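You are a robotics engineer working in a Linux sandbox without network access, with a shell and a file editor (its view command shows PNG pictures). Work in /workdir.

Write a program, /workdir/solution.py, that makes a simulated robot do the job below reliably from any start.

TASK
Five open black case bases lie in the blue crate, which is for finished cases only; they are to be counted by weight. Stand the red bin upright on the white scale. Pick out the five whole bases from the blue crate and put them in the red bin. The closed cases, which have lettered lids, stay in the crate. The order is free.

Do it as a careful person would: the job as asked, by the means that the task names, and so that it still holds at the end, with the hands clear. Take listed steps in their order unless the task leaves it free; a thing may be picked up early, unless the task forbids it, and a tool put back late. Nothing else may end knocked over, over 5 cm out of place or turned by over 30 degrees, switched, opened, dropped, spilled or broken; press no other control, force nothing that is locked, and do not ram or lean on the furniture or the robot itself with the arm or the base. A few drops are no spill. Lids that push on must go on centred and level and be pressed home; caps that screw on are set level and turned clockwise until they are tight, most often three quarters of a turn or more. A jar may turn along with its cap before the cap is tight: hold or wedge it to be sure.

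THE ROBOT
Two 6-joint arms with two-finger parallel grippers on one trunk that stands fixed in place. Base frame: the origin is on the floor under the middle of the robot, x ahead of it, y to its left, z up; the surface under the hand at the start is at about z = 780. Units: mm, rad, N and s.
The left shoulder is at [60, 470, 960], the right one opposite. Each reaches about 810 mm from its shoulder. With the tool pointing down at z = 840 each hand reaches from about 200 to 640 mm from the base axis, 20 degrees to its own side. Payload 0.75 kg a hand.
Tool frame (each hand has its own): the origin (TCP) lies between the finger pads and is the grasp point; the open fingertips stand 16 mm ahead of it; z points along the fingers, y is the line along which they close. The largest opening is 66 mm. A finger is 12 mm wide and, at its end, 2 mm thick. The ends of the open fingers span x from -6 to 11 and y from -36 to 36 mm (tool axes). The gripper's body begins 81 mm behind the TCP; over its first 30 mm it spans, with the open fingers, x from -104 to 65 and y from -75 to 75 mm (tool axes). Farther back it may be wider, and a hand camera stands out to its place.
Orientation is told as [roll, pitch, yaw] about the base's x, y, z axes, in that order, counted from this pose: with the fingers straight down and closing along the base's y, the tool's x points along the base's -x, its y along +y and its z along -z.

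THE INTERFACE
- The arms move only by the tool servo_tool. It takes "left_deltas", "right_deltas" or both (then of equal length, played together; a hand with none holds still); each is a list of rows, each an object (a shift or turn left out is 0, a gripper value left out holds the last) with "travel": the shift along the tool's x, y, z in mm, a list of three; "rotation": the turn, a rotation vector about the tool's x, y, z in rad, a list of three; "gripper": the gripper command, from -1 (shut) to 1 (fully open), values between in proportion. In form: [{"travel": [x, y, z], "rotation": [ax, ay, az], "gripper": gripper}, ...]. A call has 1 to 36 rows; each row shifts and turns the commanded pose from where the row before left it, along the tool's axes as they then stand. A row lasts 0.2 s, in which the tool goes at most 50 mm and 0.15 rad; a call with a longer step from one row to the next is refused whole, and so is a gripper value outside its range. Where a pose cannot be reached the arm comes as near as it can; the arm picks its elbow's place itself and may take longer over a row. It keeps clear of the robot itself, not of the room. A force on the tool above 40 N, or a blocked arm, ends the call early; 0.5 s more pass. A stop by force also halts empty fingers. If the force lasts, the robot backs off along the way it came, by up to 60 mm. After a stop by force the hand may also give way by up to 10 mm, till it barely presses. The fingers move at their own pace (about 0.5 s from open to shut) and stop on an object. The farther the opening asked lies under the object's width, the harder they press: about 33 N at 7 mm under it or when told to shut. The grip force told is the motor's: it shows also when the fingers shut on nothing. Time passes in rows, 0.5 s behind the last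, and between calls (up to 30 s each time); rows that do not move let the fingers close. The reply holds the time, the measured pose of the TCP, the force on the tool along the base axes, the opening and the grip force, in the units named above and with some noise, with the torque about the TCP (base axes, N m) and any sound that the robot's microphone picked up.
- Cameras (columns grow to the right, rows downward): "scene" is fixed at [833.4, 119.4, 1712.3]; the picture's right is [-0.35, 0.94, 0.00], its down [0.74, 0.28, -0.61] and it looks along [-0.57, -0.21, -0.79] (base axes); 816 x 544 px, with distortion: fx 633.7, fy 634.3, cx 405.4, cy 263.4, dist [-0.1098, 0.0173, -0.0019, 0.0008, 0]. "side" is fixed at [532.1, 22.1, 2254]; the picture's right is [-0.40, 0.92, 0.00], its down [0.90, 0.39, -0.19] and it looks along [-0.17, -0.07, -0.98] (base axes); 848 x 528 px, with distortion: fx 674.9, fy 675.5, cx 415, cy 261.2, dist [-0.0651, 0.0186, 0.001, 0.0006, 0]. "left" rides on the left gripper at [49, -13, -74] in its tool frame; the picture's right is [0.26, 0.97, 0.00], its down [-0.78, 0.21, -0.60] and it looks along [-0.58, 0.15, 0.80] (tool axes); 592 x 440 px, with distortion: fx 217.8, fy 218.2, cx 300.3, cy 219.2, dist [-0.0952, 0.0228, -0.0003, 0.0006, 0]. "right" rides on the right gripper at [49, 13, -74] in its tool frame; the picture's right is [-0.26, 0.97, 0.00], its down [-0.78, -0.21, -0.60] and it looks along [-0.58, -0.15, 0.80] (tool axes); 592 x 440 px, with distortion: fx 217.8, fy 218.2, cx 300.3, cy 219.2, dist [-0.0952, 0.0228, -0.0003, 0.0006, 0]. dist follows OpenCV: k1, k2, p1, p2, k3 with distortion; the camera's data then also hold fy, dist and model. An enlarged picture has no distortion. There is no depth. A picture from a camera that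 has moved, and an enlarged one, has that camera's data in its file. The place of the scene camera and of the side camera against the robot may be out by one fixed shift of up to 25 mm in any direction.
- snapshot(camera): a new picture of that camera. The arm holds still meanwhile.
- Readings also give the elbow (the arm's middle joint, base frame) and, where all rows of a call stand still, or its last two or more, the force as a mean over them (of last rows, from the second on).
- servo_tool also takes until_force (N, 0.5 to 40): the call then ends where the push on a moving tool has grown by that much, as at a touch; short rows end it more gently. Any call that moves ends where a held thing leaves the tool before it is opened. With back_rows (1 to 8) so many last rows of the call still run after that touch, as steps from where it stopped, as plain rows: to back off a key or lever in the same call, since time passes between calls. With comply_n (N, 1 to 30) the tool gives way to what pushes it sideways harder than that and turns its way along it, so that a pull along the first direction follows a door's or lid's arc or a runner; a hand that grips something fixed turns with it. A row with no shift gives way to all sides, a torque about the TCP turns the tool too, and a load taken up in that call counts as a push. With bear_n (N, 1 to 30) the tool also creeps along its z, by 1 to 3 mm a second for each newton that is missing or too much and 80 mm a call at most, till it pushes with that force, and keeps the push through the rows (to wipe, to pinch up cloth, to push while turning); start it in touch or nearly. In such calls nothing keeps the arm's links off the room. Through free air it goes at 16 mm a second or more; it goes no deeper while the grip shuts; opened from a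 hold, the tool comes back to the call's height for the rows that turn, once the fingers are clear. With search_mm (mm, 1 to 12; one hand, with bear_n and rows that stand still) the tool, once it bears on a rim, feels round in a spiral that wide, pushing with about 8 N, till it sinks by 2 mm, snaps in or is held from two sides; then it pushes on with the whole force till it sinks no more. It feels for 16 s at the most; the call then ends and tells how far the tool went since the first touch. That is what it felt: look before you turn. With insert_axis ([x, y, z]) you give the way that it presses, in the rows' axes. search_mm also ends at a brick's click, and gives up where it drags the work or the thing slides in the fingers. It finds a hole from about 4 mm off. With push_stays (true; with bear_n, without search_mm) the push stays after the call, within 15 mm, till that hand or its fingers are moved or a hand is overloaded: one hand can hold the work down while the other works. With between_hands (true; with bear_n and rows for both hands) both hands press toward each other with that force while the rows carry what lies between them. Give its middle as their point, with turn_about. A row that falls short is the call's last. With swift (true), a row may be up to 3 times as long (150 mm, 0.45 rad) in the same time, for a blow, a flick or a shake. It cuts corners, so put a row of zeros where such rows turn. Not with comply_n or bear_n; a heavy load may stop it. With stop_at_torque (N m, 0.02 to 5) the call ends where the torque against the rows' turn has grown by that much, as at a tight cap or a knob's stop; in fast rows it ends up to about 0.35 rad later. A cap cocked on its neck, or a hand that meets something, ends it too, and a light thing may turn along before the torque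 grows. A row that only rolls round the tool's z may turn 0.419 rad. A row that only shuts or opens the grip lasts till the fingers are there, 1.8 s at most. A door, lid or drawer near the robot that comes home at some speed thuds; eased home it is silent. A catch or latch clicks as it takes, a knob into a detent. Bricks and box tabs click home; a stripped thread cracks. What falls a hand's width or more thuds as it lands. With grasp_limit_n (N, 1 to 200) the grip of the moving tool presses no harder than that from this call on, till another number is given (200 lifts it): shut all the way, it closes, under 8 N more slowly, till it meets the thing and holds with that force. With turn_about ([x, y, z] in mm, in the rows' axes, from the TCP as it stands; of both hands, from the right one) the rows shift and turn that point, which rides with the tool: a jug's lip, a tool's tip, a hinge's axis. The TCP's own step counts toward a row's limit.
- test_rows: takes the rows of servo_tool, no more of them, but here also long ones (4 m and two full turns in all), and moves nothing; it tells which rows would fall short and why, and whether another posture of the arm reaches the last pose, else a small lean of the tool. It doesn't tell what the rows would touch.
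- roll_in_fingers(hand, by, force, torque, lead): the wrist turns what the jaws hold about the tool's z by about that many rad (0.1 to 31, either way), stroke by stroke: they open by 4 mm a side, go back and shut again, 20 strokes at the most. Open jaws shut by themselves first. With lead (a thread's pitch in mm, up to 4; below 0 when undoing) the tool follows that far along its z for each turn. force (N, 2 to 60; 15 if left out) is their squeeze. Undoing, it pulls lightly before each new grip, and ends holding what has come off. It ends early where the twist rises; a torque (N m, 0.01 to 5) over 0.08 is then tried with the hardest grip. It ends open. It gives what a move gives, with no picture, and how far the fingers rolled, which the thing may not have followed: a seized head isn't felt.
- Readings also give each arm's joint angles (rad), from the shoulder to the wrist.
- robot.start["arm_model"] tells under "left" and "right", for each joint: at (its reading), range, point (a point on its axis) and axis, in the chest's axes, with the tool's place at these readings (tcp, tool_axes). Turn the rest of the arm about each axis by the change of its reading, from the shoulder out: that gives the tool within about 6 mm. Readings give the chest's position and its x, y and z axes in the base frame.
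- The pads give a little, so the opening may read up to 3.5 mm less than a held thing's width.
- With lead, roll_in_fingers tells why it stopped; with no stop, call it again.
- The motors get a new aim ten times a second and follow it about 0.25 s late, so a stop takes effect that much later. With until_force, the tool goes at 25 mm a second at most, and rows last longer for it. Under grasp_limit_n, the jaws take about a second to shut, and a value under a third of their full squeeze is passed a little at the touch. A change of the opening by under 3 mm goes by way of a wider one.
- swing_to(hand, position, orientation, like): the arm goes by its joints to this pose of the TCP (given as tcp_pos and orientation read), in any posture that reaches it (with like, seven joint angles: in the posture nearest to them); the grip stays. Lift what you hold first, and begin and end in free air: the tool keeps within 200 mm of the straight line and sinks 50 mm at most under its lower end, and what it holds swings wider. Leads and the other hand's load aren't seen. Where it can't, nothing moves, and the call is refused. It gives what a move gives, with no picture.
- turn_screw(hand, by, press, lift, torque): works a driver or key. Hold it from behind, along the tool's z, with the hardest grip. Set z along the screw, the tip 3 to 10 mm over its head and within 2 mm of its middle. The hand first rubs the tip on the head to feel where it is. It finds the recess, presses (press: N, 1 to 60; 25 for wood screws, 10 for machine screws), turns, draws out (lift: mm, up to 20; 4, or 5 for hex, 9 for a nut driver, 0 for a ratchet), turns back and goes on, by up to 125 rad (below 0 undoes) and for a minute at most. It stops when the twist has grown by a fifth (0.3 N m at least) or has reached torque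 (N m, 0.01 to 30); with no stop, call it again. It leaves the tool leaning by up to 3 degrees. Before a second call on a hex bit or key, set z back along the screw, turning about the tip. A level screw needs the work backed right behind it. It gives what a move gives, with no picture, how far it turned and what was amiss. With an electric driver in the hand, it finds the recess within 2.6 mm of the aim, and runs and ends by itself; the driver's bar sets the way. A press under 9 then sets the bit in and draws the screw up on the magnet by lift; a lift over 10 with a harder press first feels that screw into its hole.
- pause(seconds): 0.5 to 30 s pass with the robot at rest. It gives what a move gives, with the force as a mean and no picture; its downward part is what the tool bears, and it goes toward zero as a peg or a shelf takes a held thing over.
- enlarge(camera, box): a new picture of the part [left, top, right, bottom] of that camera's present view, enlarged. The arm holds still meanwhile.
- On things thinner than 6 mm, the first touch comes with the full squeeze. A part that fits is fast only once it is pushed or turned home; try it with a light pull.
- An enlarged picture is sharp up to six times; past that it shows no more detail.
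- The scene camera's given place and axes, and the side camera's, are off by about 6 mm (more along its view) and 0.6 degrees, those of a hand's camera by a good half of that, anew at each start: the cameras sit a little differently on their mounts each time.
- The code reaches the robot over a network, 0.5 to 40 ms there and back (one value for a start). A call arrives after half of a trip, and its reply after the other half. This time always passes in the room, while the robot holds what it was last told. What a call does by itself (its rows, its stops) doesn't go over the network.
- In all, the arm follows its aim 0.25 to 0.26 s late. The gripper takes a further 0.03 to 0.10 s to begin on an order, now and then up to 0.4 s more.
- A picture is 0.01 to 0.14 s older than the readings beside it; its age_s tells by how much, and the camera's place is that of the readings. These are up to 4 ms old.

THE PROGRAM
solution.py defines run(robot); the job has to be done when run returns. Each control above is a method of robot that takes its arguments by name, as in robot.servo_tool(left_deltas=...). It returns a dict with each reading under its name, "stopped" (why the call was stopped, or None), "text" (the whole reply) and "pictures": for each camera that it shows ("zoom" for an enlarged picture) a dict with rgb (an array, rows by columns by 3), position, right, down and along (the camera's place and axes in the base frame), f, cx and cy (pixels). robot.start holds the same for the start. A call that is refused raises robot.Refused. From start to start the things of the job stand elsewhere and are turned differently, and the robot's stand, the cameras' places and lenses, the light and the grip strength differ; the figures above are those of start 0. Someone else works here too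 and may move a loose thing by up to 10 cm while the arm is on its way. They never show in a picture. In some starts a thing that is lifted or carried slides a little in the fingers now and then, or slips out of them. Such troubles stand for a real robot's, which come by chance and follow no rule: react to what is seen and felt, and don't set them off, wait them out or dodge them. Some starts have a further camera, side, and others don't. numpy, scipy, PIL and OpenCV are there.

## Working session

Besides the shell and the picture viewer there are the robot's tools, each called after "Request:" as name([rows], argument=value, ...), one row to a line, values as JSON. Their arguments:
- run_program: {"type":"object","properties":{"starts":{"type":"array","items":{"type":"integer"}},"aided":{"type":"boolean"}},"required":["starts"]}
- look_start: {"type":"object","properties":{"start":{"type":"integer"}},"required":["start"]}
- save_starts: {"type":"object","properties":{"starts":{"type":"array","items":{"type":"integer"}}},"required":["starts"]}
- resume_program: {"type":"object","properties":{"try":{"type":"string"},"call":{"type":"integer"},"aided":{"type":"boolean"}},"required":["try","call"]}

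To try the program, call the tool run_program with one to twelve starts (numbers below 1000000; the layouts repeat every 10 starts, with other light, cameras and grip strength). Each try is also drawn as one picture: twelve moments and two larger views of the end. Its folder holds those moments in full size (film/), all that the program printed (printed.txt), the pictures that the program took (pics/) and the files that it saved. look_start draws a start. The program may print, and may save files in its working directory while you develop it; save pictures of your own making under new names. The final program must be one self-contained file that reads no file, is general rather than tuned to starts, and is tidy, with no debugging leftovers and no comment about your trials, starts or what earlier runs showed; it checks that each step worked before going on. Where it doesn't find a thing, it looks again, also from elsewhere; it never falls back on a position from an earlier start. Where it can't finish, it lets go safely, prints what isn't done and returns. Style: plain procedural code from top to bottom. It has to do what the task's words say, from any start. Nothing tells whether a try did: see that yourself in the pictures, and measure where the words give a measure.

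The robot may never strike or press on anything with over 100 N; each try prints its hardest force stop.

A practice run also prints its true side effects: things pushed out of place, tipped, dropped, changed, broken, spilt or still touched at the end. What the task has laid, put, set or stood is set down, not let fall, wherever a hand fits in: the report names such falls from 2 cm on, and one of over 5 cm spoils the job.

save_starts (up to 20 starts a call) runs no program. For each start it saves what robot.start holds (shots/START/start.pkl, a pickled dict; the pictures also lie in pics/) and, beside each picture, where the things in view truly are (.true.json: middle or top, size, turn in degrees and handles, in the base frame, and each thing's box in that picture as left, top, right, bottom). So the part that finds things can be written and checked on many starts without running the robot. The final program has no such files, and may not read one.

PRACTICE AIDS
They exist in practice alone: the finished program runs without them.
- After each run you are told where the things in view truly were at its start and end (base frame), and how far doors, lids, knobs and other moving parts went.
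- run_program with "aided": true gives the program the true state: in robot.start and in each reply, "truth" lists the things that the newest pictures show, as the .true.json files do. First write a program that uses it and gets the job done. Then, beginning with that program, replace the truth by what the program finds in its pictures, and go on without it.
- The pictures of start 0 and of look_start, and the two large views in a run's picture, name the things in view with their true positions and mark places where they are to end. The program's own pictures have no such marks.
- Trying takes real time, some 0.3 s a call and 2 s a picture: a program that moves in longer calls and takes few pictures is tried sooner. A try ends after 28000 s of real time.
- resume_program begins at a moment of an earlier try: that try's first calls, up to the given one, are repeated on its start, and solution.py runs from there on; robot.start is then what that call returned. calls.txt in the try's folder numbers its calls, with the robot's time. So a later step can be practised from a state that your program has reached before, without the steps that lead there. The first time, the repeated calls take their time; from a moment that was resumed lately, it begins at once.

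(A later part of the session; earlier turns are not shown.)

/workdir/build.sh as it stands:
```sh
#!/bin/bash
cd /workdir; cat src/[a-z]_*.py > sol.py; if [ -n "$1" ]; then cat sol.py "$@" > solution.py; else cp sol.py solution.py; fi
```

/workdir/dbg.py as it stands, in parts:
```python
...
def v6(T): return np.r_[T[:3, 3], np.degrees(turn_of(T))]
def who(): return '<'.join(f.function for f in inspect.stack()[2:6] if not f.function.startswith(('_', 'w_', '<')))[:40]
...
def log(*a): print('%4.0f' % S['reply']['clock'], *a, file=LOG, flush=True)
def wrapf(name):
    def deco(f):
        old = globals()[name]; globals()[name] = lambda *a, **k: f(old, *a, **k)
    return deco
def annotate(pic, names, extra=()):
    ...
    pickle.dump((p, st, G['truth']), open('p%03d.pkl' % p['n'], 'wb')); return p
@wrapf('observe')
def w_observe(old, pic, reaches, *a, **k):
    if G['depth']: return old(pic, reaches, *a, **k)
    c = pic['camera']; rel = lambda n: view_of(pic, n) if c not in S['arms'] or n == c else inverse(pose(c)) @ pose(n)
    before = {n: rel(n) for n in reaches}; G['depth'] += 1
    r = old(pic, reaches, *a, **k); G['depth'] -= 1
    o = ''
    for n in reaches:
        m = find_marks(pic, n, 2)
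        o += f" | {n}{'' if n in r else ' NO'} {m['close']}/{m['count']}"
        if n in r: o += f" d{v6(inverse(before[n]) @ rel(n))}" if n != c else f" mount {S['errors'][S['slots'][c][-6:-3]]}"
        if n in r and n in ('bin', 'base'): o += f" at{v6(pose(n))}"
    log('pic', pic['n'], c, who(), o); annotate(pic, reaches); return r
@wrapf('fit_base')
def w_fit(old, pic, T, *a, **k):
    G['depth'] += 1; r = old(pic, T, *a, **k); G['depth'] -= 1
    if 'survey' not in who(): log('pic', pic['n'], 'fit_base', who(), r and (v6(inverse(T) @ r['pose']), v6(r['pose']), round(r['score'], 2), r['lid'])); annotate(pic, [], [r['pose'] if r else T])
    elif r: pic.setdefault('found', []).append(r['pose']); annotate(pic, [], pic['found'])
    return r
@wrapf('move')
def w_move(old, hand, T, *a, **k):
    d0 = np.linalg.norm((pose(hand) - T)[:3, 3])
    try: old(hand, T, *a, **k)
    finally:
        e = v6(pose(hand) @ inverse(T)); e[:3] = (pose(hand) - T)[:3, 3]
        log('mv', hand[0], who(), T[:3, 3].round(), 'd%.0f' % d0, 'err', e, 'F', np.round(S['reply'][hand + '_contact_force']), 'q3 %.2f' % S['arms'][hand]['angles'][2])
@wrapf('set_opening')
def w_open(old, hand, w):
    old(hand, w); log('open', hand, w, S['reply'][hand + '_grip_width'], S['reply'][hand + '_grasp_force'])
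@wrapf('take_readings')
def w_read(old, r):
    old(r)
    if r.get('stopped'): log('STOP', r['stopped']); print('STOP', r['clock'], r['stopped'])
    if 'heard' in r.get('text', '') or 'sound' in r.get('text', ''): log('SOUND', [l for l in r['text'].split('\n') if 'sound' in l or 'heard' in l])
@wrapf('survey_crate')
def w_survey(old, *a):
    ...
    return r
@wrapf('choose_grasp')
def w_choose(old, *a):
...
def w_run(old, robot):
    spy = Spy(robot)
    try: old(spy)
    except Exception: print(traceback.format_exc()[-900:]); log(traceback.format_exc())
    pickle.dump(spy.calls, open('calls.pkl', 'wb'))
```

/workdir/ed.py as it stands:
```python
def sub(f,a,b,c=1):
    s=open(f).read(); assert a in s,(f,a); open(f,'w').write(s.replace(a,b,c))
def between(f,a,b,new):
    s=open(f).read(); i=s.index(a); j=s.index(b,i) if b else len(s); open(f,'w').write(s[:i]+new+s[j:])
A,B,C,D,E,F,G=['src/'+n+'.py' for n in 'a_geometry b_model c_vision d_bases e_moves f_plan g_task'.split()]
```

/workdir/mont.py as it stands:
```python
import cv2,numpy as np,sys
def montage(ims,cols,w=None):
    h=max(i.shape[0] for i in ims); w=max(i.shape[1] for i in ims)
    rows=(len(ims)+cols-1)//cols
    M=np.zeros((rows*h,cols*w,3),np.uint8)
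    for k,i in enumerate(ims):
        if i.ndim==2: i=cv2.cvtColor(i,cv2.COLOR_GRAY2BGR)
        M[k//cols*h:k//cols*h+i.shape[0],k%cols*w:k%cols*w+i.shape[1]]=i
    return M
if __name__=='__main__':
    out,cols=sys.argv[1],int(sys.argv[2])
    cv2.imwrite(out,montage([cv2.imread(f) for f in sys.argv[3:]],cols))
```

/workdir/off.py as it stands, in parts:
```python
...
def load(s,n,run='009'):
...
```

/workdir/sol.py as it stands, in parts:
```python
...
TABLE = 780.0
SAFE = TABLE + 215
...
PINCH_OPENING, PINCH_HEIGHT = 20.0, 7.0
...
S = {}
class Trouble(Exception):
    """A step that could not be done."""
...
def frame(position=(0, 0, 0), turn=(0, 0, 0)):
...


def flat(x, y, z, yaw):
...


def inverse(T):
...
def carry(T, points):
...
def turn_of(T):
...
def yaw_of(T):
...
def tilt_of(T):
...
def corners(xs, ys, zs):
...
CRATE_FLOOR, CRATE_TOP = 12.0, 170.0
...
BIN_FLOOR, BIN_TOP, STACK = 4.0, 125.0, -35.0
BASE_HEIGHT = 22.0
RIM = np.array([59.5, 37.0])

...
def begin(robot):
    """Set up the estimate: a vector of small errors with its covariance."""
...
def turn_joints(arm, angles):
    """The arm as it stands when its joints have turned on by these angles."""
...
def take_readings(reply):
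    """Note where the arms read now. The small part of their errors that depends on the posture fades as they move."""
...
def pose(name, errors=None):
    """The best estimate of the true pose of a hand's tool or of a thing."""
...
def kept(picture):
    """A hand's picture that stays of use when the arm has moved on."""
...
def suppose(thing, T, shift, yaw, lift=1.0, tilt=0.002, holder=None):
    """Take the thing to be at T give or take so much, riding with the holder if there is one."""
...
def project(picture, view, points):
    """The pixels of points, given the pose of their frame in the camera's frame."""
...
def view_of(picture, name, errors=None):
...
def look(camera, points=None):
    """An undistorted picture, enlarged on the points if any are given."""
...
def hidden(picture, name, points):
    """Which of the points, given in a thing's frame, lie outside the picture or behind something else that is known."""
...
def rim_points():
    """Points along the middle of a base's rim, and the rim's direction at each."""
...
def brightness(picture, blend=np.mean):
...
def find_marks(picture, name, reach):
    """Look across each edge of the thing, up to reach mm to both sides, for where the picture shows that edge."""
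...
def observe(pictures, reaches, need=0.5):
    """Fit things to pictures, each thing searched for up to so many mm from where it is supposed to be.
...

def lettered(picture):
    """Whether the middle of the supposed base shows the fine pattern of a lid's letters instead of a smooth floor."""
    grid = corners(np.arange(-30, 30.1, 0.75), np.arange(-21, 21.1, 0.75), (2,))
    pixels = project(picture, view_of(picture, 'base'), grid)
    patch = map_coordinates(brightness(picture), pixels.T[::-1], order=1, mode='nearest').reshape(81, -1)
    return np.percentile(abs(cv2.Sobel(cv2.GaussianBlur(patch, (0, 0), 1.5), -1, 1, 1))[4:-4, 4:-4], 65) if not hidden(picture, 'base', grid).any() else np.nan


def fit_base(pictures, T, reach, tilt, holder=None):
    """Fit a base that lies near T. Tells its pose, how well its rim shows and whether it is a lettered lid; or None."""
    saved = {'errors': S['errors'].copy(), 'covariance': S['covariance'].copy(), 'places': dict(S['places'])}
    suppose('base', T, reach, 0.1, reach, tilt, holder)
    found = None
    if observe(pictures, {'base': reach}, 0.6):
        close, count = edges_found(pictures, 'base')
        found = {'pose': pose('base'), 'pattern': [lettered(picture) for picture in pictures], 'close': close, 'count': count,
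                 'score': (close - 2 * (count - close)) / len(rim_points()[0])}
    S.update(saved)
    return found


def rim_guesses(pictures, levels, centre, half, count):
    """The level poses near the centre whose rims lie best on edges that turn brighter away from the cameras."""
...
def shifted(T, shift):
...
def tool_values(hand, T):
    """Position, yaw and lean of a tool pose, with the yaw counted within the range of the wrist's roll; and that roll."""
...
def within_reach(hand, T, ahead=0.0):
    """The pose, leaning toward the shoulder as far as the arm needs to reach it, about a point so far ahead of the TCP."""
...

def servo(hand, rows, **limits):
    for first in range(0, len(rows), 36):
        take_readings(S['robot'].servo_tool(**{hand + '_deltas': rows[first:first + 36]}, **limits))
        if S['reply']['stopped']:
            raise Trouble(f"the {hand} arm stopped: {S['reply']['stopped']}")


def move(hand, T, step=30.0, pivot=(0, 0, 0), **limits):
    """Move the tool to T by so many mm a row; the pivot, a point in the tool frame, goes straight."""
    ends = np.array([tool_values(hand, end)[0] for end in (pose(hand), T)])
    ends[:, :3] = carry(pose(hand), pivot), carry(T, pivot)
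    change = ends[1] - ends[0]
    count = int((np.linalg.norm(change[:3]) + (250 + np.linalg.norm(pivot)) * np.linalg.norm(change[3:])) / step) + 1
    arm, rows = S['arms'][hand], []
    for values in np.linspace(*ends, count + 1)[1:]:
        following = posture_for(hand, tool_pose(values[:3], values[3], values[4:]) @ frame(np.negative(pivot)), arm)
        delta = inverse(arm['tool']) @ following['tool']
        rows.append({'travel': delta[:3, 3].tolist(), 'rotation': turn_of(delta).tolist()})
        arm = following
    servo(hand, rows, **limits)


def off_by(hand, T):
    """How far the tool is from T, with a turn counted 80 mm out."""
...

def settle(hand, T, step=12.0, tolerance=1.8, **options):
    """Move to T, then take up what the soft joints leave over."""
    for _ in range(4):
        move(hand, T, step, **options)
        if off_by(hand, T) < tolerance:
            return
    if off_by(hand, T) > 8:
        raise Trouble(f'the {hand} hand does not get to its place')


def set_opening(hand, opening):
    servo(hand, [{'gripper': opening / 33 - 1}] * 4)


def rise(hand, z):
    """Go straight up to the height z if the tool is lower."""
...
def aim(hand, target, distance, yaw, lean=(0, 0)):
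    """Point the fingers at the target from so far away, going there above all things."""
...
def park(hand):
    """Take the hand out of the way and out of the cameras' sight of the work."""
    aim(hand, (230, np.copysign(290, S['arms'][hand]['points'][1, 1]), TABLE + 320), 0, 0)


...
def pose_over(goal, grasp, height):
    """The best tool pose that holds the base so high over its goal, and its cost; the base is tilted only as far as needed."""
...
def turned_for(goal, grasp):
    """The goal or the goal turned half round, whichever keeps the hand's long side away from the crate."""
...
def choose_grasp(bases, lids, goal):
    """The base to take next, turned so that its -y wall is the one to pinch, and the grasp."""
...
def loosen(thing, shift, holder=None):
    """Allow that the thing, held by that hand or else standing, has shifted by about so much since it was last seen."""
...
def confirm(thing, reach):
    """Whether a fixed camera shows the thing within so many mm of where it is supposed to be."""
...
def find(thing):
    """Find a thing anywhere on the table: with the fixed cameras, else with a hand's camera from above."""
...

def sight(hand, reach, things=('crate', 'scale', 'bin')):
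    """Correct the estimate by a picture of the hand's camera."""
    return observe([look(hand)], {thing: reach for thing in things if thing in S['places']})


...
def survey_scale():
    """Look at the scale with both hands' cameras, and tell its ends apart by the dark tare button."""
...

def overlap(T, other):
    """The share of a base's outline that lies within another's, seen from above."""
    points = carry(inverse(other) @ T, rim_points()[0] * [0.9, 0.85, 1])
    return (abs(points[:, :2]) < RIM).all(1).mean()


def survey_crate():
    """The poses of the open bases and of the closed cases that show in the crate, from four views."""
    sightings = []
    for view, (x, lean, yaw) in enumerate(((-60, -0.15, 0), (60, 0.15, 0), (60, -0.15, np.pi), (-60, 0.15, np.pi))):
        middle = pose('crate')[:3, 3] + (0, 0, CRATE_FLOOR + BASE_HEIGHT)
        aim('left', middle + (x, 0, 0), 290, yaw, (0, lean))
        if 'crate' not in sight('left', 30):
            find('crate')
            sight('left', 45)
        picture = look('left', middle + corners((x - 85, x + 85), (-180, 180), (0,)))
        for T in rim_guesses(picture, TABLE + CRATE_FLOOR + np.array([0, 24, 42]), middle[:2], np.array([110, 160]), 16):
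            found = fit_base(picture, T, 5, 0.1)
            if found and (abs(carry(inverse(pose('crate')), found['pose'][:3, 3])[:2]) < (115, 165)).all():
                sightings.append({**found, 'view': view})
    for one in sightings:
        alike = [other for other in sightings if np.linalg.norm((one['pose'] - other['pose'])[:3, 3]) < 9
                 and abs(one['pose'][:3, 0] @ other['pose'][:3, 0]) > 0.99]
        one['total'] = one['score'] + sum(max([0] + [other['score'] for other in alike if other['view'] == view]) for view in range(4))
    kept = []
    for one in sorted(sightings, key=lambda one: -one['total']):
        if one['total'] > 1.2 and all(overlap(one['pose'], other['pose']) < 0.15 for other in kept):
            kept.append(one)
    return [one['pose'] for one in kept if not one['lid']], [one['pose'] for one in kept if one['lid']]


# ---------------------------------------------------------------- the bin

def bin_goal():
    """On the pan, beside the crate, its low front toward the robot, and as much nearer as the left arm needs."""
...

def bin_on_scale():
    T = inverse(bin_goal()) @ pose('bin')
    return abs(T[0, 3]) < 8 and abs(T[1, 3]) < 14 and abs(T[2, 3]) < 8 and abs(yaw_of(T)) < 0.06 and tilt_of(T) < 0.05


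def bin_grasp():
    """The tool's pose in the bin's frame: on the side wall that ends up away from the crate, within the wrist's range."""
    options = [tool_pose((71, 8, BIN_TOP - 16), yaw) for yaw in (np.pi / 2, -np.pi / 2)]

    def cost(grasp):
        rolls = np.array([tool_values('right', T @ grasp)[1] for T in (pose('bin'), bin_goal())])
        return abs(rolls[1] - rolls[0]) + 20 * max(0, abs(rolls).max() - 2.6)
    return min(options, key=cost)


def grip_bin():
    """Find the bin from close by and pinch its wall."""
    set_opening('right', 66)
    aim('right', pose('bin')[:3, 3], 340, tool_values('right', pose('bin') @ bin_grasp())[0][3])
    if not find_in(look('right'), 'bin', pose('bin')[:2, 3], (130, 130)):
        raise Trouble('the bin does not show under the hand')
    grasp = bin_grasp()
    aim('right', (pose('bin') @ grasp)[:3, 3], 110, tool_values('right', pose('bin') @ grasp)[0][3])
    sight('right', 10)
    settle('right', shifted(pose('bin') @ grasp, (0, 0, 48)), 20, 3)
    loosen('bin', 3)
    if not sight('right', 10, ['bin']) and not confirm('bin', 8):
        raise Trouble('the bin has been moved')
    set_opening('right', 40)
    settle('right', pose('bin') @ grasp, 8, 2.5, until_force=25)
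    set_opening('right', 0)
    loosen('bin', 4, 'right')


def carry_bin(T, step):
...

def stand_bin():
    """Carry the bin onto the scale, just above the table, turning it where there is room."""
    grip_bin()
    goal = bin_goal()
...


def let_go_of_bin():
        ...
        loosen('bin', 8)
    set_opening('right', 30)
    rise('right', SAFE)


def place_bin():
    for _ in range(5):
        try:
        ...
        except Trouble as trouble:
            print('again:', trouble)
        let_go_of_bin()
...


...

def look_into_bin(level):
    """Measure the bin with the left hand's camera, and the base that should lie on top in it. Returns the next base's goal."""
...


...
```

```bash
cd /workdir && python3 - <<'E'
from ed import *
sub(A,'RIM = np.array([59.5, 37.0])','RIM = np.array([59.0, 36.7])')
between(D,'def lettered','def fit_base','''def pattern(picture):
    """How much fine pattern the middle of the supposed base shows: a lid has letters, a base a smooth floor."""
    grid = corners(np.arange(-30, 30.1, 0.75), np.arange(-21, 21.1, 0.75), (2,))
    pixels = project(picture, view_of(picture, 'base'), grid)
    patch = map_coordinates(brightness(picture), pixels.T[::-1], order=1, mode='nearest').reshape(81, -1)
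    detail = abs(cv2.Sobel(cv2.GaussianBlur(patch, (0, 0), 1.5), -1, 1, 1))
    return np.percentile((detail * ~hidden(picture, 'base', grid).reshape(81, -1))[4:-4, 4:-4], 65)


''')
sub(D,"""'pattern': [lettered(picture) for picture in pictures], 'close': close, 'count': count,
                 'score'""","""'lid': max(pattern(picture) for picture in pictures) > 0.018,
                 'score'""")
open(D,'a').write('''def overlap(T, other):
    """The share of a base's outline that lies within another's, seen from above."""
    points = carry(inverse(other) @ T, rim_points()[0] * [0.9, 0.85, 1])
    return (abs(points[:, :2]) < RIM).all(1).mean()


def find_bases(pictures, levels, centre, half, count):
    """The bases and lids that lie on top near the centre, the clearest first."""
    fits = [fit_base(pictures, T, 5, 0.06) for T in rim_guesses(pictures, levels, centre, np.array(half), count)]
    found = []
    for fit in sorted([fit for fit in fits if fit and fit['score'] > 0.3], key=lambda fit: -fit['score']):
        if all(overlap(fit['pose'], other['pose']) < 0.15 for other in found):
            found.append(fit)
    return found


''')
between(E,'def settle','def set_opening','''def settle(hand, T, step=12.0, tolerance=1.8, slack=0.0, **options):
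    """Move to T, then take up what the soft joints leave over; it may end lower by the slack."""
    for _ in range(4):
        move(hand, T, step, **options)
        drop = np.clip(T[2, 3] - pose(hand)[2, 3], 0, slack)
        T, slack = shifted(T, (0, 0, -drop)), slack - drop
        if off_by(hand, T) < tolerance:
            return
    if off_by(hand, T) > 8:
        raise Trouble(f'the {hand} hand does not get to its place')


''')
sub(E,'np.copysign(290,','np.copysign(330,')
between(G,'def overlap','# ---------------------------------------------------------------- the bin','''def survey_crate():
    """The poses of the open bases and of the closed cases that show in the crate, from four views."""
    set_opening('left', 66)
    views = []
    for x, lean, yaw in ((-60, -0.15, 0), (60, 0.15, 0), (60, -0.15, np.pi), (-60, 0.15, np.pi)):
        middle = pose('crate')[:3, 3] + (0, 0, CRATE_FLOOR + BASE_HEIGHT)
        aim('left', middle + (x, 0, 0), 290, yaw, (0, lean))
        whole = look('left')
        if not observe([whole], {'crate': 30}):
            raise Trouble('the crate is not where it was')
        views.append((whole, look('left', middle + corners((x - 85, x + 85), (-180, 180), (0,))), S['reply']))
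    pictures = []
    for whole, enlarged, readings in views:
        take_readings(readings)
        observe([whole], {'crate': 6})
        pictures.append(kept(enlarged))
    found = find_bases(pictures, TABLE + CRATE_FLOOR + np.array([0, 23, 42]), middle[:2], (110, 160), 20)
    found = [one for one in found if (abs(carry(inverse(pose('crate')), one['pose'][:3, 3])[:2]) < (115, 165)).all()]
    return [one['pose'] for one in found if not one['lid']], [one['pose'] for one in found if one['lid']]


''')
between(G,'def look_into_bin',None,'''def look_at_base(T):
    return look('left', carry(T, corners((-85, 85), (-65, 65), (20,))))


def look_into_bin(count):
    """Measure the bin and the pile in it, which should be of so many bases. Tells how many it is high, and the next base's goal."""
    set_opening('left', 66)
    aim('left', carry(pose('bin'), (0, -75, 40)), 190 + 10 * count, yaw_of(pose('bin')) + np.pi / 2)
    loosen('bin', 4)
    if 'bin' not in sight('left', 12, ('crate', 'bin')) or not bin_on_scale(1.5):
        raise Trouble('the bin is not where it was')
    goal = pose('bin') @ flat(0, STACK, BIN_FLOOR + count * BASE_HEIGHT, 0)
    top = shifted(goal, (0, 0, -BASE_HEIGHT * (count > 0)))
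    picture = look_at_base(top)
    found = fit_base([picture], top, 7, 0.06) if count else None
    if found and found['score'] > 0.6 and abs(found['pose'][2, 3] - top[2, 3]) < 9:
        return count, goal
    floor = pose('bin')[2, 3] + BIN_FLOOR
    found = find_bases([picture], floor + BASE_HEIGHT * np.arange(count + 1), goal[:2, 3], (50, 50), 6)
    height = max([0] + [carry(one['pose'], rim_points()[0])[:, 2].max() - floor - 2 for one in found if overlap(one['pose'], goal)])
    return round(height / BASE_HEIGHT), shifted(goal, (0, 0, floor + height - goal[2, 3]))


def grip_base(base, grasp):
    """Find the base from close by, pinch its wall and lift it clear of its neighbours."""
    values = tool_values('left', base @ grasp)[0]
    aim('left', carry(base, (0, -15, BASE_HEIGHT)), 135, values[3], values[4:])
    sight('left', 8, ['crate'])
    found = find_bases([look_at_base(base)], base[2, 3] + np.array([-6, 0, 6]), base[:2, 3], (15, 15), 5)
    if not found or found[0]['lid'] or abs(found[0]['pose'][:3, 0] @ base[:3, 0]) < 0.97:
        raise Trouble('the base is not where it was')
    T = found[0]['pose']
    suppose('base', T @ flat(0, 0, 0, np.pi * (T[:3, 0] @ base[:3, 0] < 0)), 1.5, 0.015, 1.5, 0.015)
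    set_opening('left', PINCH_OPENING)
    move('left', within_reach('left', shifted(pose('base') @ grasp, (0, 0, 80))), 15)
    settle('left', shifted(pose('base') @ grasp, (0, 0, 30)), 10, 2.5, 4)
    if not observe([look('left')], {'base': 5}, 0.6):
        raise Trouble('the base has been moved')
    settle('left', shifted(pose('base') @ grasp, (0, 0, 21)), 6, 2.5, 4)
    settle('left', pose('base') @ grasp, 6, 2.5, 2)
    S['taken from'] = pose('left')
    set_opening('left', 0)
    loosen('base', 2, 'left')
    settle('left', shifted(pose('left'), (0, 0, 55)), 8, 8)


def check_hold():
    """See that the base is in the fingers, and how it hangs there. Returns the tool's pose in the base's frame."""
    picture = look('left')
    for reach in (7, 16):
        loosen('base', reach / 3, 'left')
        if observe([picture], {'base': reach}, 0.6):
            return inverse(pose('base')) @ pose('left')
    raise Trouble('the base is not in the hand')


def move_base(base, grasp, goal):
    """Take one base out of the crate and set it down at its goal in the bin."""
    grip_base(base, grasp)
    grasp = check_hold()
    inward = 0.3 * (pose('crate') - pose('base'))[:3, 3] * (1, 1, 0)
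    move('left', within_reach('left', shifted(pose('left'), inward + (0, 0, TABLE + CRATE_TOP + 32 - pose('base')[2, 3]))), 15)
    goal = turned_for(goal, grasp)
    top = TABLE + CRATE_TOP + 22 - goal[2, 3]
    over_bin = pose_over(goal, grasp, top)[0]
    move('left', shifted(over_bin, (0, 170, 10)), 25)
    move('left', over_bin, 20)
    way = []
    for height in (top, *[height for height in (110, 70, 35, 12, -1) if height < top - 15]):
        if height in (top, 12):
            grasp = check_hold()
        way.append(pose_over(goal, grasp, height)[0])
        settle('left', way[-1], 8, 3, 8)
    set_opening('left', PINCH_OPENING)
    del S['places']['base']
    for T in way[-3::-1]:
        move('left', T, 12)


def let_go_of_base():
    """Take the left hand up, empty. A base that it holds is left in the bin if it is there already, else put back."""
    if S['places'].get('base', (None,))[0] and S['reply']['left_grip_width'] > 0.3:
        if (abs(carry(inverse(pose('bin')), pose('base')[:3, 3])) > (40, 100, BIN_TOP - 10)).any():
            rise('left', SAFE)
            move('left', within_reach('left', shifted(S['taken from'], (0, 0, SAFE - S['taken from'][2, 3]))), 20)
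            move('left', shifted(S['taken from'], (0, 0, 6)), 10)
    S['places'].pop('base', None)
    set_opening('left', PINCH_OPENING)
    rise('left', SAFE)


def fill_bin():
    """Move bases until the crate shows no more of them. Tells how many lie in the bin."""
    count, bases = 0, []
    for _ in range(14):
        try:
            if not bases:
                bases, lids = survey_crate()
            count, goal = look_into_bin(count)
            if not bases:
                break
            cost, T, base, grasp = choose_grasp(bases, lids, goal)
            move_base(T, grasp, goal)
            bases = [other for other in bases if other is not base]
            count += 1
        except Trouble as trouble:
            print('Looking again, since', trouble)
            bases = []
            let_go_of_base()
            park('left')
            for thing in ('crate', 'scale'):
                locate(thing)
            place_bin(1.5)
    return count


def run(robot):
    begin(robot)
    park('left')
    park('right')
    for thing in ('crate', 'scale', 'bin'):
        find(thing)
    survey_scale()
    place_bin(1)
    count = fill_bin()
    park('left')
    print(f'{count} bases lie in the bin.')
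''')
between(G,'def bin_on_scale','def bin_grasp','''def bin_on_scale(leeway):
    T = inverse(bin_goal()) @ pose('bin')
    return (np.array([abs(T[0, 3]) / 7, abs(T[1, 3]) / 12, abs(T[2, 3]) / 8, abs(yaw_of(T)) / 0.05, tilt_of(T) / 0.05]) < leeway).all()


''')
between(G,'def place_bin',"            stand_bin()",'''def place_bin(leeway):
    """Stand the bin on the scale, unless it stands there."""
    for _ in range(5):
        try:
            locate('bin')
            if bin_on_scale(leeway):
                return
''')
sub(G,"print('again:', trouble)","print('Looking again, since', trouble)")
sub(G,'def sight(hand','''def locate(thing):
    """See that a standing thing is still in its place, or else find it."""
    if thing in S['places']:
        loosen(thing, 4)
    if thing not in S['places'] or not confirm(thing, 12):
        find(thing)


def sight(hand''')
sub(G,"            for thing in ('crate', 'scale'):\n                locate(thing)\n","            locate('crate')\n")
d='dbg.py'
between(d,"@wrapf('observe')","@wrapf('move')",'''@wrapf('observe')
def w_observe(old, pics, reaches, *a, **k):
    if G['depth']: return old(pics, reaches, *a, **k)
    pic = pics[0]; c = pic['camera']; rel = lambda n: view_of(pic, n) if c not in S['arms'] or n == c else inverse(pose(c)) @ pose(n)
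    before = {n: rel(n) for n in reaches}; G['depth'] += 1
    r = old(pics, reaches, *a, **k); G['depth'] -= 1
    o = ''
    for n in reaches:
        m = find_marks(pic, n, 2)
        o += f" | {n}{'' if n in r else ' NO'} {m['close']}/{m['count']}"
        if n in r: o += f" d{v6(inverse(before[n]) @ rel(n))}" if n != c else f" mount {S['errors'][S['slots'][c][-6:-3]]}"
        if n in r and n in ('bin', 'base'): o += f" at{vt(pose(n))}" + terr(n, pose(n))
    log('pic', pic['n'], c, who(), o); annotate(pic, reaches); return r
def vt(T): return np.r_[T[:3, 3], np.degrees([yaw_of(T), tilt_of(T)])]
def terr(n, T):
    tr = G['truth']; cr = [t for t in tr if 'crate' in t['name']]
    if cr: G['crate'] = np.array(cr[0]['centre']) - (0, 0, 85)
    c = [t for t in tr if t['name'] == {'bin': 'parts bin', 'base': 'case base'}[n]]
    if not c or 'crate' not in G or 'crate' not in S['places']: return ''
    mid = carry(inverse(pose('crate')) @ T, (0, 0, 62 if n == 'bin' else 11)) + G['crate']
    t = min(c, key=lambda t: np.linalg.norm(mid - t['centre']))
    return f" TE{mid - t['centre']} t{t.get('tilt')}"
@wrapf('fit_base')
def w_fit(old, pics, T, *a, **k):
    G['depth'] += 1; r = old(pics, T, *a, **k); G['depth'] -= 1
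    if 'find_bases' not in who(): log('pic', pics[0]['n'], 'fit_base', who(), r and f"{vt(r['pose'])} {r['score']:.2f} {terr('base', r['pose'])}"); annotate(pics[0], [], [r['pose'] if r else T])
    return r
@wrapf('find_bases')
def w_find(old, pics, *a):
    r = old(pics, *a); log('pics', [p['n'] for p in pics], 'find_bases', who(), len(r))
    for f in r: log('   found', 'lid' if f['lid'] else 'base', vt(inverse(pose('crate')) @ f['pose']), '%.2f' % f['score'], terr('base', f['pose']))
    for p in pics: annotate(p, [], [f['pose'] for f in r])
    return r
''')
between(d,"@wrapf('survey_crate')","@wrapf('choose_grasp')","")
sub(d,"def wrapf(name):","_print = print\ndef print(*a, **k):\n    if not k: log('PRINT', *a); _print('%.0f' % S['reply']['clock'], *a)\n    else: _print(*a, **k)\ndef wrapf(name):")
sub(d,"log('STOP', r['stopped']); print('STOP', r['clock'], r['stopped'])","print('STOP', r['stopped'])")
sub(d,"; log(traceback.format_exc())","")
sub(d,"    pickle.dump(spy.calls","    pickle.dump(spy.calls")
E
cat > lg.sh <<'E'
#!/bin/bash
# lg.sh run [pattern-to-keep] : compact log
f=$(ls -d /workdir/runs/$1* | head -1)/log.txt; shift
grep -E "${1:-.}" $f | sed 's/  */ /g;s/\[ /[/g;s/<[a-z_<]*//' | cut -c1-${2:-170}
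E
chmod +x lg.sh; ./build.sh dbg.py; python3 -c "import sol"; python3 -m pyflakes sol.py 2>/dev/null
```

```text
(no output)
```

Request:
run_program(starts=[0], aided=true)

```text
start 0: the program ran to its end; ended at 1445 s after 677 calls; force stops 0; side effects: none; picture: runs/012_start0/film.png
truly, at the start (base frame, mm): parts bin middle [359.0, -397.0, 842.0], turned -23.0 degrees; scale pan top [320.0, -92.0, 798.0], turned 0.0 degrees; case base middle [425.0, 90.0, 803.0], turned 0.0 degrees; case base middle [290.0, 209.0, 803.0], turned 0.0 degrees; case base middle [295.0, 90.0, 803.0], turned 0.0 degrees; case base middle [426.0, 211.0, 828.0], turned 3.0 degrees; case base middle [292.0, 308.0, 804.0], turned 3.0 degrees; finished case crate middle [360.0, 200.0, 865.0], turned -90.0 degrees; scale middle [320.0, -110.0, 789.0], turned 0.0 degrees; scale tare button middle [375.0, -196.0, 799.0], slid to -0.0 (shut 0.0, open 2.0); ribbed case lid middle [416.0, 221.0, 806.0], turned 2.0 degrees; card case middle [416.0, 221.0, 803.0], turned 2.0 degrees; ribbed case lid middle [416.0, 314.0, 831.0], turned 1.0 degrees; card case middle [416.0, 314.0, 829.0], turned 1.0 degrees; ribbed case lid middle [417.0, 315.0, 806.0], turned -1.0 degrees; card case middle [416.0, 315.0, 804.0], turned -1.0 degrees
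truly, at the end (base frame, mm): parts bin middle [311.0, -91.0, 860.0], turned -90.0 degrees; scale pan top [320.0, -92.0, 798.0], turned 0.0 degrees; case base middle [275.0, -92.0, 813.0], turned 88.0 degrees; case base middle [273.0, -92.0, 858.0], turned -92.0 degrees; case base middle [292.0, 91.0, 803.0], turned 0.0 degrees; case base middle [275.0, -92.0, 836.0], turned 88.0 degrees; case base middle [275.0, -91.0, 881.0], turned -91.0 degrees; finished case crate middle [358.0, 200.0, 865.0], turned -90.0 degrees; ribbed case lid middle [415.0, 315.0, 832.0], turned 1.0 degrees; card case middle [415.0, 315.0, 829.0], turned 1.0 degrees; ribbed case lid middle [415.0, 315.0, 807.0], turned -1.0 degrees; card case middle [415.0, 315.0, 803.0], turned -1.0 degrees; ribbed case lid middle [415.0, 221.0, 806.0], turned 2.0 degrees; scale tare button middle [375.0, -196.0, 799.0], slid to -0.0 (shut 0.0, open 2.0); parts bin middle [330.0, 550.0, 842.0], turned -87.0 degrees; card case middle [415.0, 221.0, 803.0], turned 2.0 degrees
truly, parts that move: scale tare button slides from 0 (shut) to 2 (open) mm: -0 at the start, -0 to -0 on the way, -0 at the end
526 Looking again, since the base is not where it was
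627 Looking again, since the base is not where it was
728 Looking again, since the base is not where it was
829 Looking again, since the base is not where it was
930 Looking again, since the base is not where it was
1029 Looking again, since the base is not where it was
1129 Looking again, since the base is not where it was
1230 Looking again, since the base is not where it was
1327 Looking again, since the base is not where it was
1426 Looking again, since the base is not where it was
1445 4 bases lie in the bin.
```

```bash
cd /workdir; ./lg.sh 012 'found|CHOOSE|check_hold|SOUND|open left 0|fit_base|grip_base.*base [0-9N]|find_bases' | awk '$1<630' | head -70; cat > fig.py <<'E'
# fig.py run n1 n2 ... -> v/a.png
import sys,glob,cv2,numpy as np
from mont import montage
d=glob.glob(f'runs/{sys.argv[1]}*')[0]
ims=[cv2.imread(f'{d}/o{int(n):03d}.jpg') for n in sys.argv[2:]]
ims=[cv2.resize(i,None,fx=592/i.shape[1],fy=592/i.shape[1]) for i in ims if i is not None]
cv2.imwrite('v/a.png',montage(ims,2 if len(ims)<5 else 3))
E
```

```text
 146 pics [30, 32, 34, 36] find_bases survey_crate 6
 146 found base [-62.5 -108.3 12. -0. 1.8] 1.80 TE[2.5 1.3 0. ] t0
 146 found lid [57.4 122. 30.6 0.5 11. ] 1.51 TE[-8.9 108.9 -6.6] t0
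 146 found base [-68.1 9.2 11.2 0.5 0.5] 1.27 TE[1.9 0.3 -0.8] t0
 146 found base [64. -109.6 9.2 0.4 1.1] 1.21 TE[-1.1 0.2 -2.9] t0
 146 found base [-67.2 108.2 13.2 4.1 3. ] 1.05 TE[1.3 -0. 0.2] t1
 146 found base [66.2 10.9 32.2 3. 0.4] 0.86 TE[0.2 -0. -4.8] t0
 189 pics [38] find_bases look_into_bin 0
 189 CHOOSE 1.2 [63.8 -109.9 9. 0.7 1.6 -179.6] grasp [20. -36.7 7. ] [0. -8. -0.]
 212 pics [40] find_bases grip_base 1
 212 found base [64.9 -109.7 9.5 -0. 0.9] 0.86 TE[-0.1 0.1 -2.5] t0
 222 pic 41 left grip_base | base 121/125 d[-1.2 0.4 1.3 -0. 0.2 0.2] at[418.9 90.6 791.1 -179.9 1. ] TE[0.3 0. -2. ] t0
 226 SOUND ['heard: pop']
 226 open left 0 1.1 33.0
 231 pic 42 left check_hold | base 63/63 d[-0.4 0.9 0.2 -1.8 1.7 1.5] at[420.4 89.1 848.1 -178.3 3.5] TE[0.5 -0.9 -2. ] t1
 243 pic 43 left check_hold | base 61/64 d[0. -0.1 0. 0.1 0.8 0.5] at[266.9 -86.6 995.5 -89.4 10.3] TE[1.4 0.1 -3. ] t14
 255 pic 44 left check_hold | base 63/64 d[0. -0. 0.1 0. -0.1 0.1] at[269.7 -90.1 835.5 -90.1 0.1] TE[1.3 0.4 -2.9] t3
 277 pic 46 fit_base look_into_bin [267.9 -89.9 801.8 -92.4 1.3] 0.98 TE[-0.3 1.8 -1.7] t0
 277 CHOOSE 0.5 [66.1 10.7 32.1 0.6 -0.3 -177. ] grasp [20. -36.7 7. ] [0. -8. -0.]
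 296 pics [48] find_bases grip_base 1
 296 found base [65.8 9.7 31.3 2.1 2.5] 0.59 TE[0.2 -1.6 -5.7] t0
 306 pic 49 left grip_base | base 110/115 d[-2.3 -0.3 5.4 0.8 1.4 0.1] at[419.7 210.6 814.4 -177.9 1.4] TE[0.6 -0.6 -3.4] t0
 311 open left 0 0.6 32.6
 316 pic 50 left check_hold | base 61/61 d[-0. -0.6 -0.6 -0.6 2.6 1.4] at[420.4 210.9 870.5 -176.7 2.4] TE[-0.2 -1.5 -3.3] t1
 328 pic 51 left check_hold | base 62/63 d[-0.1 -0.1 -0. -0.1 1. 0.7] at[268.8 -88.9 992.9 -89.3 9.3] TE[1.4 0.2 -3.5] t12
 338 pic 52 left check_hold | base 63/64 d[0. 0.1 0.1 -0.2 0.1 0.3] at[268.7 -87.9 853.6 -89.3 0.7] TE[2.5 1. -3.7] t2
 360 pic 54 fit_base look_into_bin [268.1 -90.6 824. -92.4 1.3] 1.00 TE[0. 1.5 -2.3] t0
 360 CHOOSE 0.7 [-68. 9.6 11.2 -0.5 -0. 0.5] grasp [20. -36.7 7. ] [0. -8. -0.]
 373 pics [56] find_bases grip_base 1
 373 found base [-69. 10.4 9.4 0.6 0.2] 0.77 TE[1.1 1.4 -2.6] t0
 383 pic 57 left grip_base | base 118/123 d[-0.7 -1.5 3.4 0.6 -0.4 -0.8] at[283.7 209.8 792.2 -0. 0.7] TE[0.2 0.9 -0.3] t0
 388 open left 0 0.7 33.1
 393 pic 58 left check_hold | base 60/60 d[0.6 -1.9 -1.1 1.2 -0.6 -1.8] at[282.3 206.2 848.1 -2. 1.9] TE[-2.3 1. -1.5] t1
 405 pic 59 left check_hold | base 59/60 d[-0.5 -0.5 -0.2 0.2 -0.3 -1.1] at[265.6 -87.2 1001.5 -91.2 15.6] TE[-1.6 2.2 -3.1] t14
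 416 pic 60 left check_hold | base 59/59 d[0.4 1.3 -0.1 -2.8 3.7 4.5] at[269.2 -87.4 887. -85.3 1.2] TE[-0.2 1.9 -3.2] t4
 438 pic 62 fit_base look_into_bin [268.1 -90. 846.3 -91.9 1.1] 1.00 TE[-0.1 2.2 -1.9] t0
 438 CHOOSE 0.4 [-67.4 108.7 13.4 1.4 2.7 4. ] grasp [12. -36.7 7. ] [-0. -8. -0.]
 451 pics [64] find_bases grip_base 1
 451 found base [-67.1 110.6 7.7 3.1 0.4] 0.50 TE[0.8 2.5 -6.3] t1
 460 pic 65 left grip_base | base 115/133 d[-2.3 -1.2 5.9 0.9 -0.3 -0.4] at[284.6 309.8 792.3 2.8 1.3] TE[-1.7 2.2 -1.7] t1
 465 open left 0 0.9 33.1
 469 pic 66 left check_hold | base 82/82 d[0.2 -0.2 0. 3.4 -1.2 -0.8] at[283. 309. 848.4 2.6 4.5] TE[-1.4 1.6 -1.7] t1
 482 pic 67 left check_hold | base 80/84 d[-0.7 -0.1 -0.3 -3.7 2.2 1.1] at[270.3 -92. 989.7 -89.3 9.4] TE[-0.4 1.7 -3.5] t11
 491 pic 68 left check_hold | base 82/83 d[0.1 -0.3 0.7 -1.1 -0.4 0.2] at[269.4 -89.3 901.8 -89.5 1.6] TE[-0.4 1.2 -2.2] t3
 511 pic 70 fit_base look_into_bin [272.9 -90.8 866.4 -90.5 0.2] 0.81 TE[2. 0.5 -4.7] t0
 511 CHOOSE 0.4 [-63.2 -107.5 12.4 -0.5 -2.8 180. ] grasp [-12. -36.7 7. ] [0. -14.9 -0. ]
 526 pics [72] find_bases grip_base 1
 526 found lid [-67. -107.4 9.3 -0.3 1.2] 1.00 TE[-1.1 1.3 -2.7] t0
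 572 pics [78, 80, 82, 84] find_bases survey_crate 2
 572 found base [-65.2 -109.5 8.7 -0.4 1.3] 1.82 TE[1. -0.7 -3.3] t0
 572 found lid [57.6 122.9 31.2 0.5 10.9] 1.50 TE[123.4 229.8 19. ] t0
 612 pic 86 fit_base look_into_bin [271.9 -91.1 866.3 -90.6 0.2] 0.77 TE[2.8 -0.2 -4. ] t0
 612 CHOOSE 0.3 [-65.3 -109.4 8.5 1.3 -1.5 179.6] grasp [-12. -36.7 7. ] [0. -14.9 -0. ]
 627 pics [88] find_bases grip_base 1
 627 found lid [-66.5 -108.7 9.3 -0. 0.9] 1.00 TE[-0.5 0.2 -2.7] t0
```

```bash
cd /workdir && cat > tr.py <<'E'
# tr.py run name : true motion of things over time
import pickle,sys,glob,numpy as np
C=pickle.load(open(glob.glob(f'runs/{sys.argv[1]}*/calls.pkl')[0],'rb')); t0,t1=(float(v) for v in (sys.argv[3:5] or (0,1e9)))
seen=set()
for n,k,r in C:
    new=[(t['name'][:14],*t.get('centre',t.get('top')),t.get('yaw'),t.get('tilt')) for t in r.get('truth',[]) if sys.argv[2] in t['name'] and t.get('centre',t.get('top'))[0]<620 and -450<t.get('centre',t.get('top'))[1]<450]
    new=[x for x in new if x not in seen]; seen|=set(new)
    if new and t0<=r.get('clock',t0)<=t1: print(r.get('clock'),new)
E
python3 tr.py 012 crate; python3 fig.py 012 72 71 67 68
```

```text
0.0 [('finished case ', 360.0, 200.0, 865.0, -90.0, 0)]
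390.0 [('finished case ', 358.0, 200.0, 865.0, -90.0, 0)]
```

View /workdir/v/a.png

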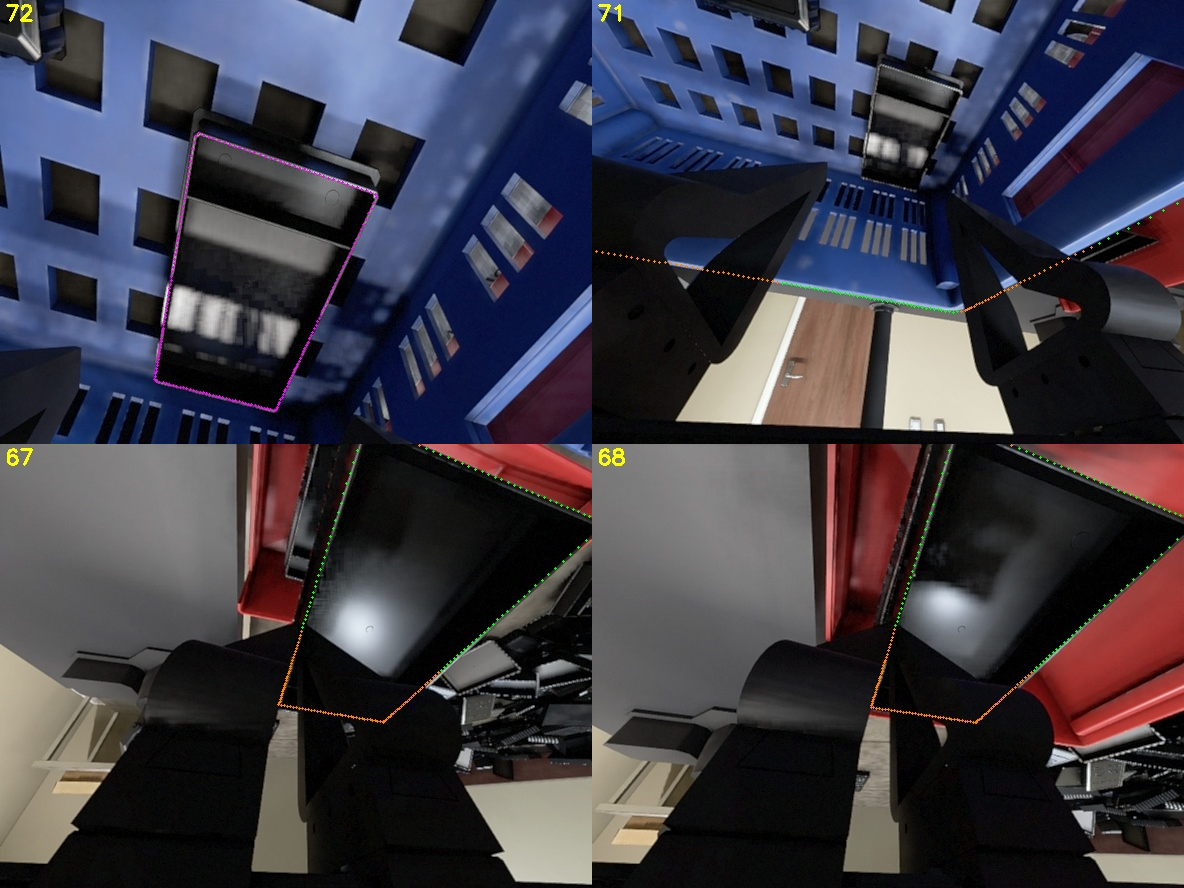

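```bash
cd /workdir && python3 - <<'E'
from ed import *
between(D,'def pattern','def fit_base','''def lettering(pictures):
    """How much fine pattern the supposed base's middle shows in all pictures: a lid has letters, a base mere reflections."""
    grid = corners(np.arange(-30, 30.1, 0.75), np.arange(-21, 21.1, 0.75), (2,))
    amounts = []
    for picture in pictures:
        if hidden(picture, 'base', grid).mean() < 0.05:
            pixels = project(picture, view_of(picture, 'base'), grid)
            patch = map_coordinates(brightness(picture), pixels.T[::-1], order=1, mode='nearest').reshape(81, -1)
            amounts.append(np.percentile(abs(cv2.Sobel(cv2.GaussianBlur(patch, (0, 0), 1.5), -1, 1, 1))[4:-4, 4:-4], 65))
    return min(amounts, default=0)


''')
sub(D,"max(pattern(picture) for picture in pictures) > 0.018,","lettering(pictures) > 0.014, 'pattern': lettering(pictures),")
sub('dbg.py',"'%.2f' % f['score'], terr('base', f['pose']))","'%.2f' % f['score'], 'p%.0f' % (1000 * f['pattern']), terr('base', f['pose']))")
sub(G,"if not found or found[0]['lid'] or abs(found[0]['pose'][:3, 0] @ base[:3, 0]) < 0.97:","if not found or abs(found[0]['pose'][2, 3] - base[2, 3]) > 12 or abs(found[0]['pose'][:3, 0] @ base[:3, 0]) < 0.97:")
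sub(E,'''        delta = inverse(arm['tool']) @ following['tool']
        rows.append({'travel': delta[:3, 3].tolist(), 'rotation': turn_of(delta).tolist()})
''','''        rows.append(row_between(arm, following))
''')
sub(E,'def servo(','''def row_between(arm, following):
    delta = inverse(arm['tool']) @ following['tool']
    return {'travel': delta[:3, 3].tolist(), 'rotation': turn_of(delta).tolist()}


def servo(''')
sub(E,'def set_opening','''def take_up_play(hand):
    """After a way down, take up the play that friction leaves in shoulder and elbow, so that the way up is straight."""
    arm = S['arms'][hand]
    servo(hand, [row_between(arm, turn_joints(arm, np.array([0, -0.037, -0.01, 0, 0, 0])))])


def set_opening''')
sub(G,"    loosen('base', 2, 'left')\n    settle(","    loosen('base', 2, 'left')\n    take_up_play('left')\n    settle(")
sub(G,"    del S['places']['base']\n","    del S['places']['base']\n    take_up_play('left')\n")
sub(G,"    loosen('bin', 4, 'right')\n","    loosen('bin', 4, 'right')\n    take_up_play('right')\n")
sub(G,"    set_opening('right', 30)\n","    set_opening('right', 30)\n    take_up_play('right')\n")
sub(G,"    set_opening('left', PINCH_OPENING)\n    rise('left', SAFE)","    set_opening('left', PINCH_OPENING)\n    take_up_play('left')\n    rise('left', SAFE)")
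sub(G,"for _ in range(14):","for _ in range(9):")
E
./build.sh dbg.py; python3 -c "import sol"
```

```text
(no output)
```

Request:
run_program(starts=[1,3], aided=true)

```text
start 1: the program ran to its end; ended at 642 s after 361 calls; force stops 0; side effects: none; picture: runs/013_start1/film.png
truly, at the start (base frame, mm): parts bin middle [334.0, -365.0, 842.0], turned 92.0 degrees; scale pan top [370.0, -42.0, 798.0], turned 0.0 degrees; case base middle [475.0, 140.0, 803.0], turned 0.0 degrees; case base middle [340.0, 259.0, 803.0], turned 0.0 degrees; case base middle [345.0, 140.0, 803.0], turned 0.0 degrees; case base middle [477.0, 261.0, 828.0], turned 3.0 degrees; case base middle [342.0, 358.0, 804.0], turned 3.0 degrees; scale middle [370.0, -60.0, 789.0], turned 0.0 degrees; scale tare button middle [425.0, -146.0, 799.0], slid to -0.0 (shut 0.0, open 2.0); finished case crate middle [410.0, 250.0, 865.0], turned -90.0 degrees; ribbed case lid middle [466.0, 271.0, 806.0], turned 2.0 degrees; card case middle [466.0, 271.0, 803.0], turned 2.0 degrees; ribbed case lid middle [466.0, 364.0, 831.0], turned 1.0 degrees; card case middle [466.0, 364.0, 829.0], turned 1.0 degrees
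truly, at the end (base frame, mm): parts bin middle [370.0, -38.0, 860.0], turned -89.0 degrees; scale pan top [370.0, -42.0, 798.0], turned 0.0 degrees; case base middle [335.0, -41.0, 813.0], turned 90.0 degrees; case base middle [333.0, -40.0, 858.0], turned -92.0 degrees; case base middle [333.0, -37.0, 903.0], turned 90.0 degrees; case base middle [332.0, -42.0, 836.0], turned 91.0 degrees; case base middle [333.0, -40.0, 881.0], turned -90.0 degrees; finished case crate middle [410.0, 250.0, 865.0], turned -90.0 degrees; ribbed case lid middle [476.0, 365.0, 832.0], turned 2.0 degrees; card case middle [476.0, 365.0, 829.0], turned 2.0 degrees; ribbed case lid middle [469.0, 365.0, 807.0], turned 0.0 degrees; ribbed case lid middle [467.0, 271.0, 806.0], turned 2.0 degrees; card case middle [469.0, 364.0, 803.0], turned 0.0 degrees; card case middle [467.0, 271.0, 803.0], turned 2.0 degrees; scale tare button middle [425.0, -146.0, 799.0], slid to -0.0 (shut 0.0, open 2.0); parts bin middle [380.0, 600.0, 842.0], turned -87.0 degrees
truly, parts that move: scale tare button slides from 0 (shut) to 2 (open) mm: -0 at the start, -0 to -0 on the way, -0 at the end
642 5 bases lie in the bin.

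start 3: the program ran to its end; ended at 981 s after 463 calls; force stops 0; side effects: none; picture: runs/013_start3/film.png
truly, at the start (base frame, mm): parts bin middle [372.0, -381.0, 842.0], turned -1.0 degrees; scale pan top [420.0, -92.0, 798.0], turned 0.0 degrees; case base middle [525.0, 90.0, 803.0], turned 0.0 degrees; case base middle [390.0, 209.0, 803.0], turned 0.0 degrees; case base middle [395.0, 90.0, 803.0], turned 0.0 degrees; case base middle [526.0, 211.0, 828.0], turned 3.0 degrees; case base middle [392.0, 308.0, 804.0], turned 3.0 degrees; scale middle [420.0, -110.0, 789.0], turned 0.0 degrees; finished case crate middle [460.0, 200.0, 865.0], turned -90.0 degrees; scale tare button middle [475.0, -196.0, 799.0], slid to -0.0 (shut 0.0, open 2.0); ribbed case lid middle [516.0, 221.0, 806.0], turned 2.0 degrees; card case middle [516.0, 221.0, 803.0], turned 2.0 degrees; ribbed case lid middle [516.0, 314.0, 831.0], turned 1.0 degrees; card case middle [516.0, 314.0, 829.0], turned 1.0 degrees; ribbed case lid middle [517.0, 315.0, 806.0], turned -1.0 degrees
truly, at the end (base frame, mm): parts bin middle [395.0, -88.0, 860.0], turned -89.0 degrees; scale pan top [420.0, -92.0, 798.0], turned 0.0 degrees; case base middle [525.0, 90.0, 803.0], turned 0.0 degrees; case base middle [390.0, 209.0, 803.0], turned 0.0 degrees; case base middle [395.0, 90.0, 803.0], turned 0.0 degrees; case base middle [360.0, -93.0, 813.0], turned -91.0 degrees; case base middle [391.0, 308.0, 805.0], turned 3.0 degrees; finished case crate middle [460.0, 200.0, 865.0], turned -90.0 degrees; ribbed case lid middle [517.0, 314.0, 833.0], turned 1.0 degrees; card case middle [517.0, 314.0, 830.0], turned 1.0 degrees; ribbed case lid middle [517.0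, 315.0, 808.0], turned -1.0 degrees; scale tare button middle [475.0, -196.0, 799.0], slid to -0.0 (shut 0.0, open 2.0); parts bin middle [430.0, 550.0, 842.0], turned -87.0 degrees; card case middle [516.0, 315.0, 803.0], turned -1.0 degrees; scale middle [420.0, -110.0, 789.0], turned 0.0 degrees; ribbed case lid middle [516.0, 221.0, 806.0], turned 2.0 degrees
truly, parts that move: scale tare button slides from 0 (shut) to 2 (open) mm: -0 at the start, -0 to -0 on the way, -0 at the end
302 Looking again, since the base is not where it was
398 Looking again, since the base is not where it was
495 Looking again, since the base is not where it was
591 Looking again, since the base is not where it was
688 Looking again, since the base is not where it was
786 Looking again, since the base is not where it was
883 Looking again, since the base is not where it was
971 Looking again, since the base is not where it was
981 1 bases lie in the bin.
```

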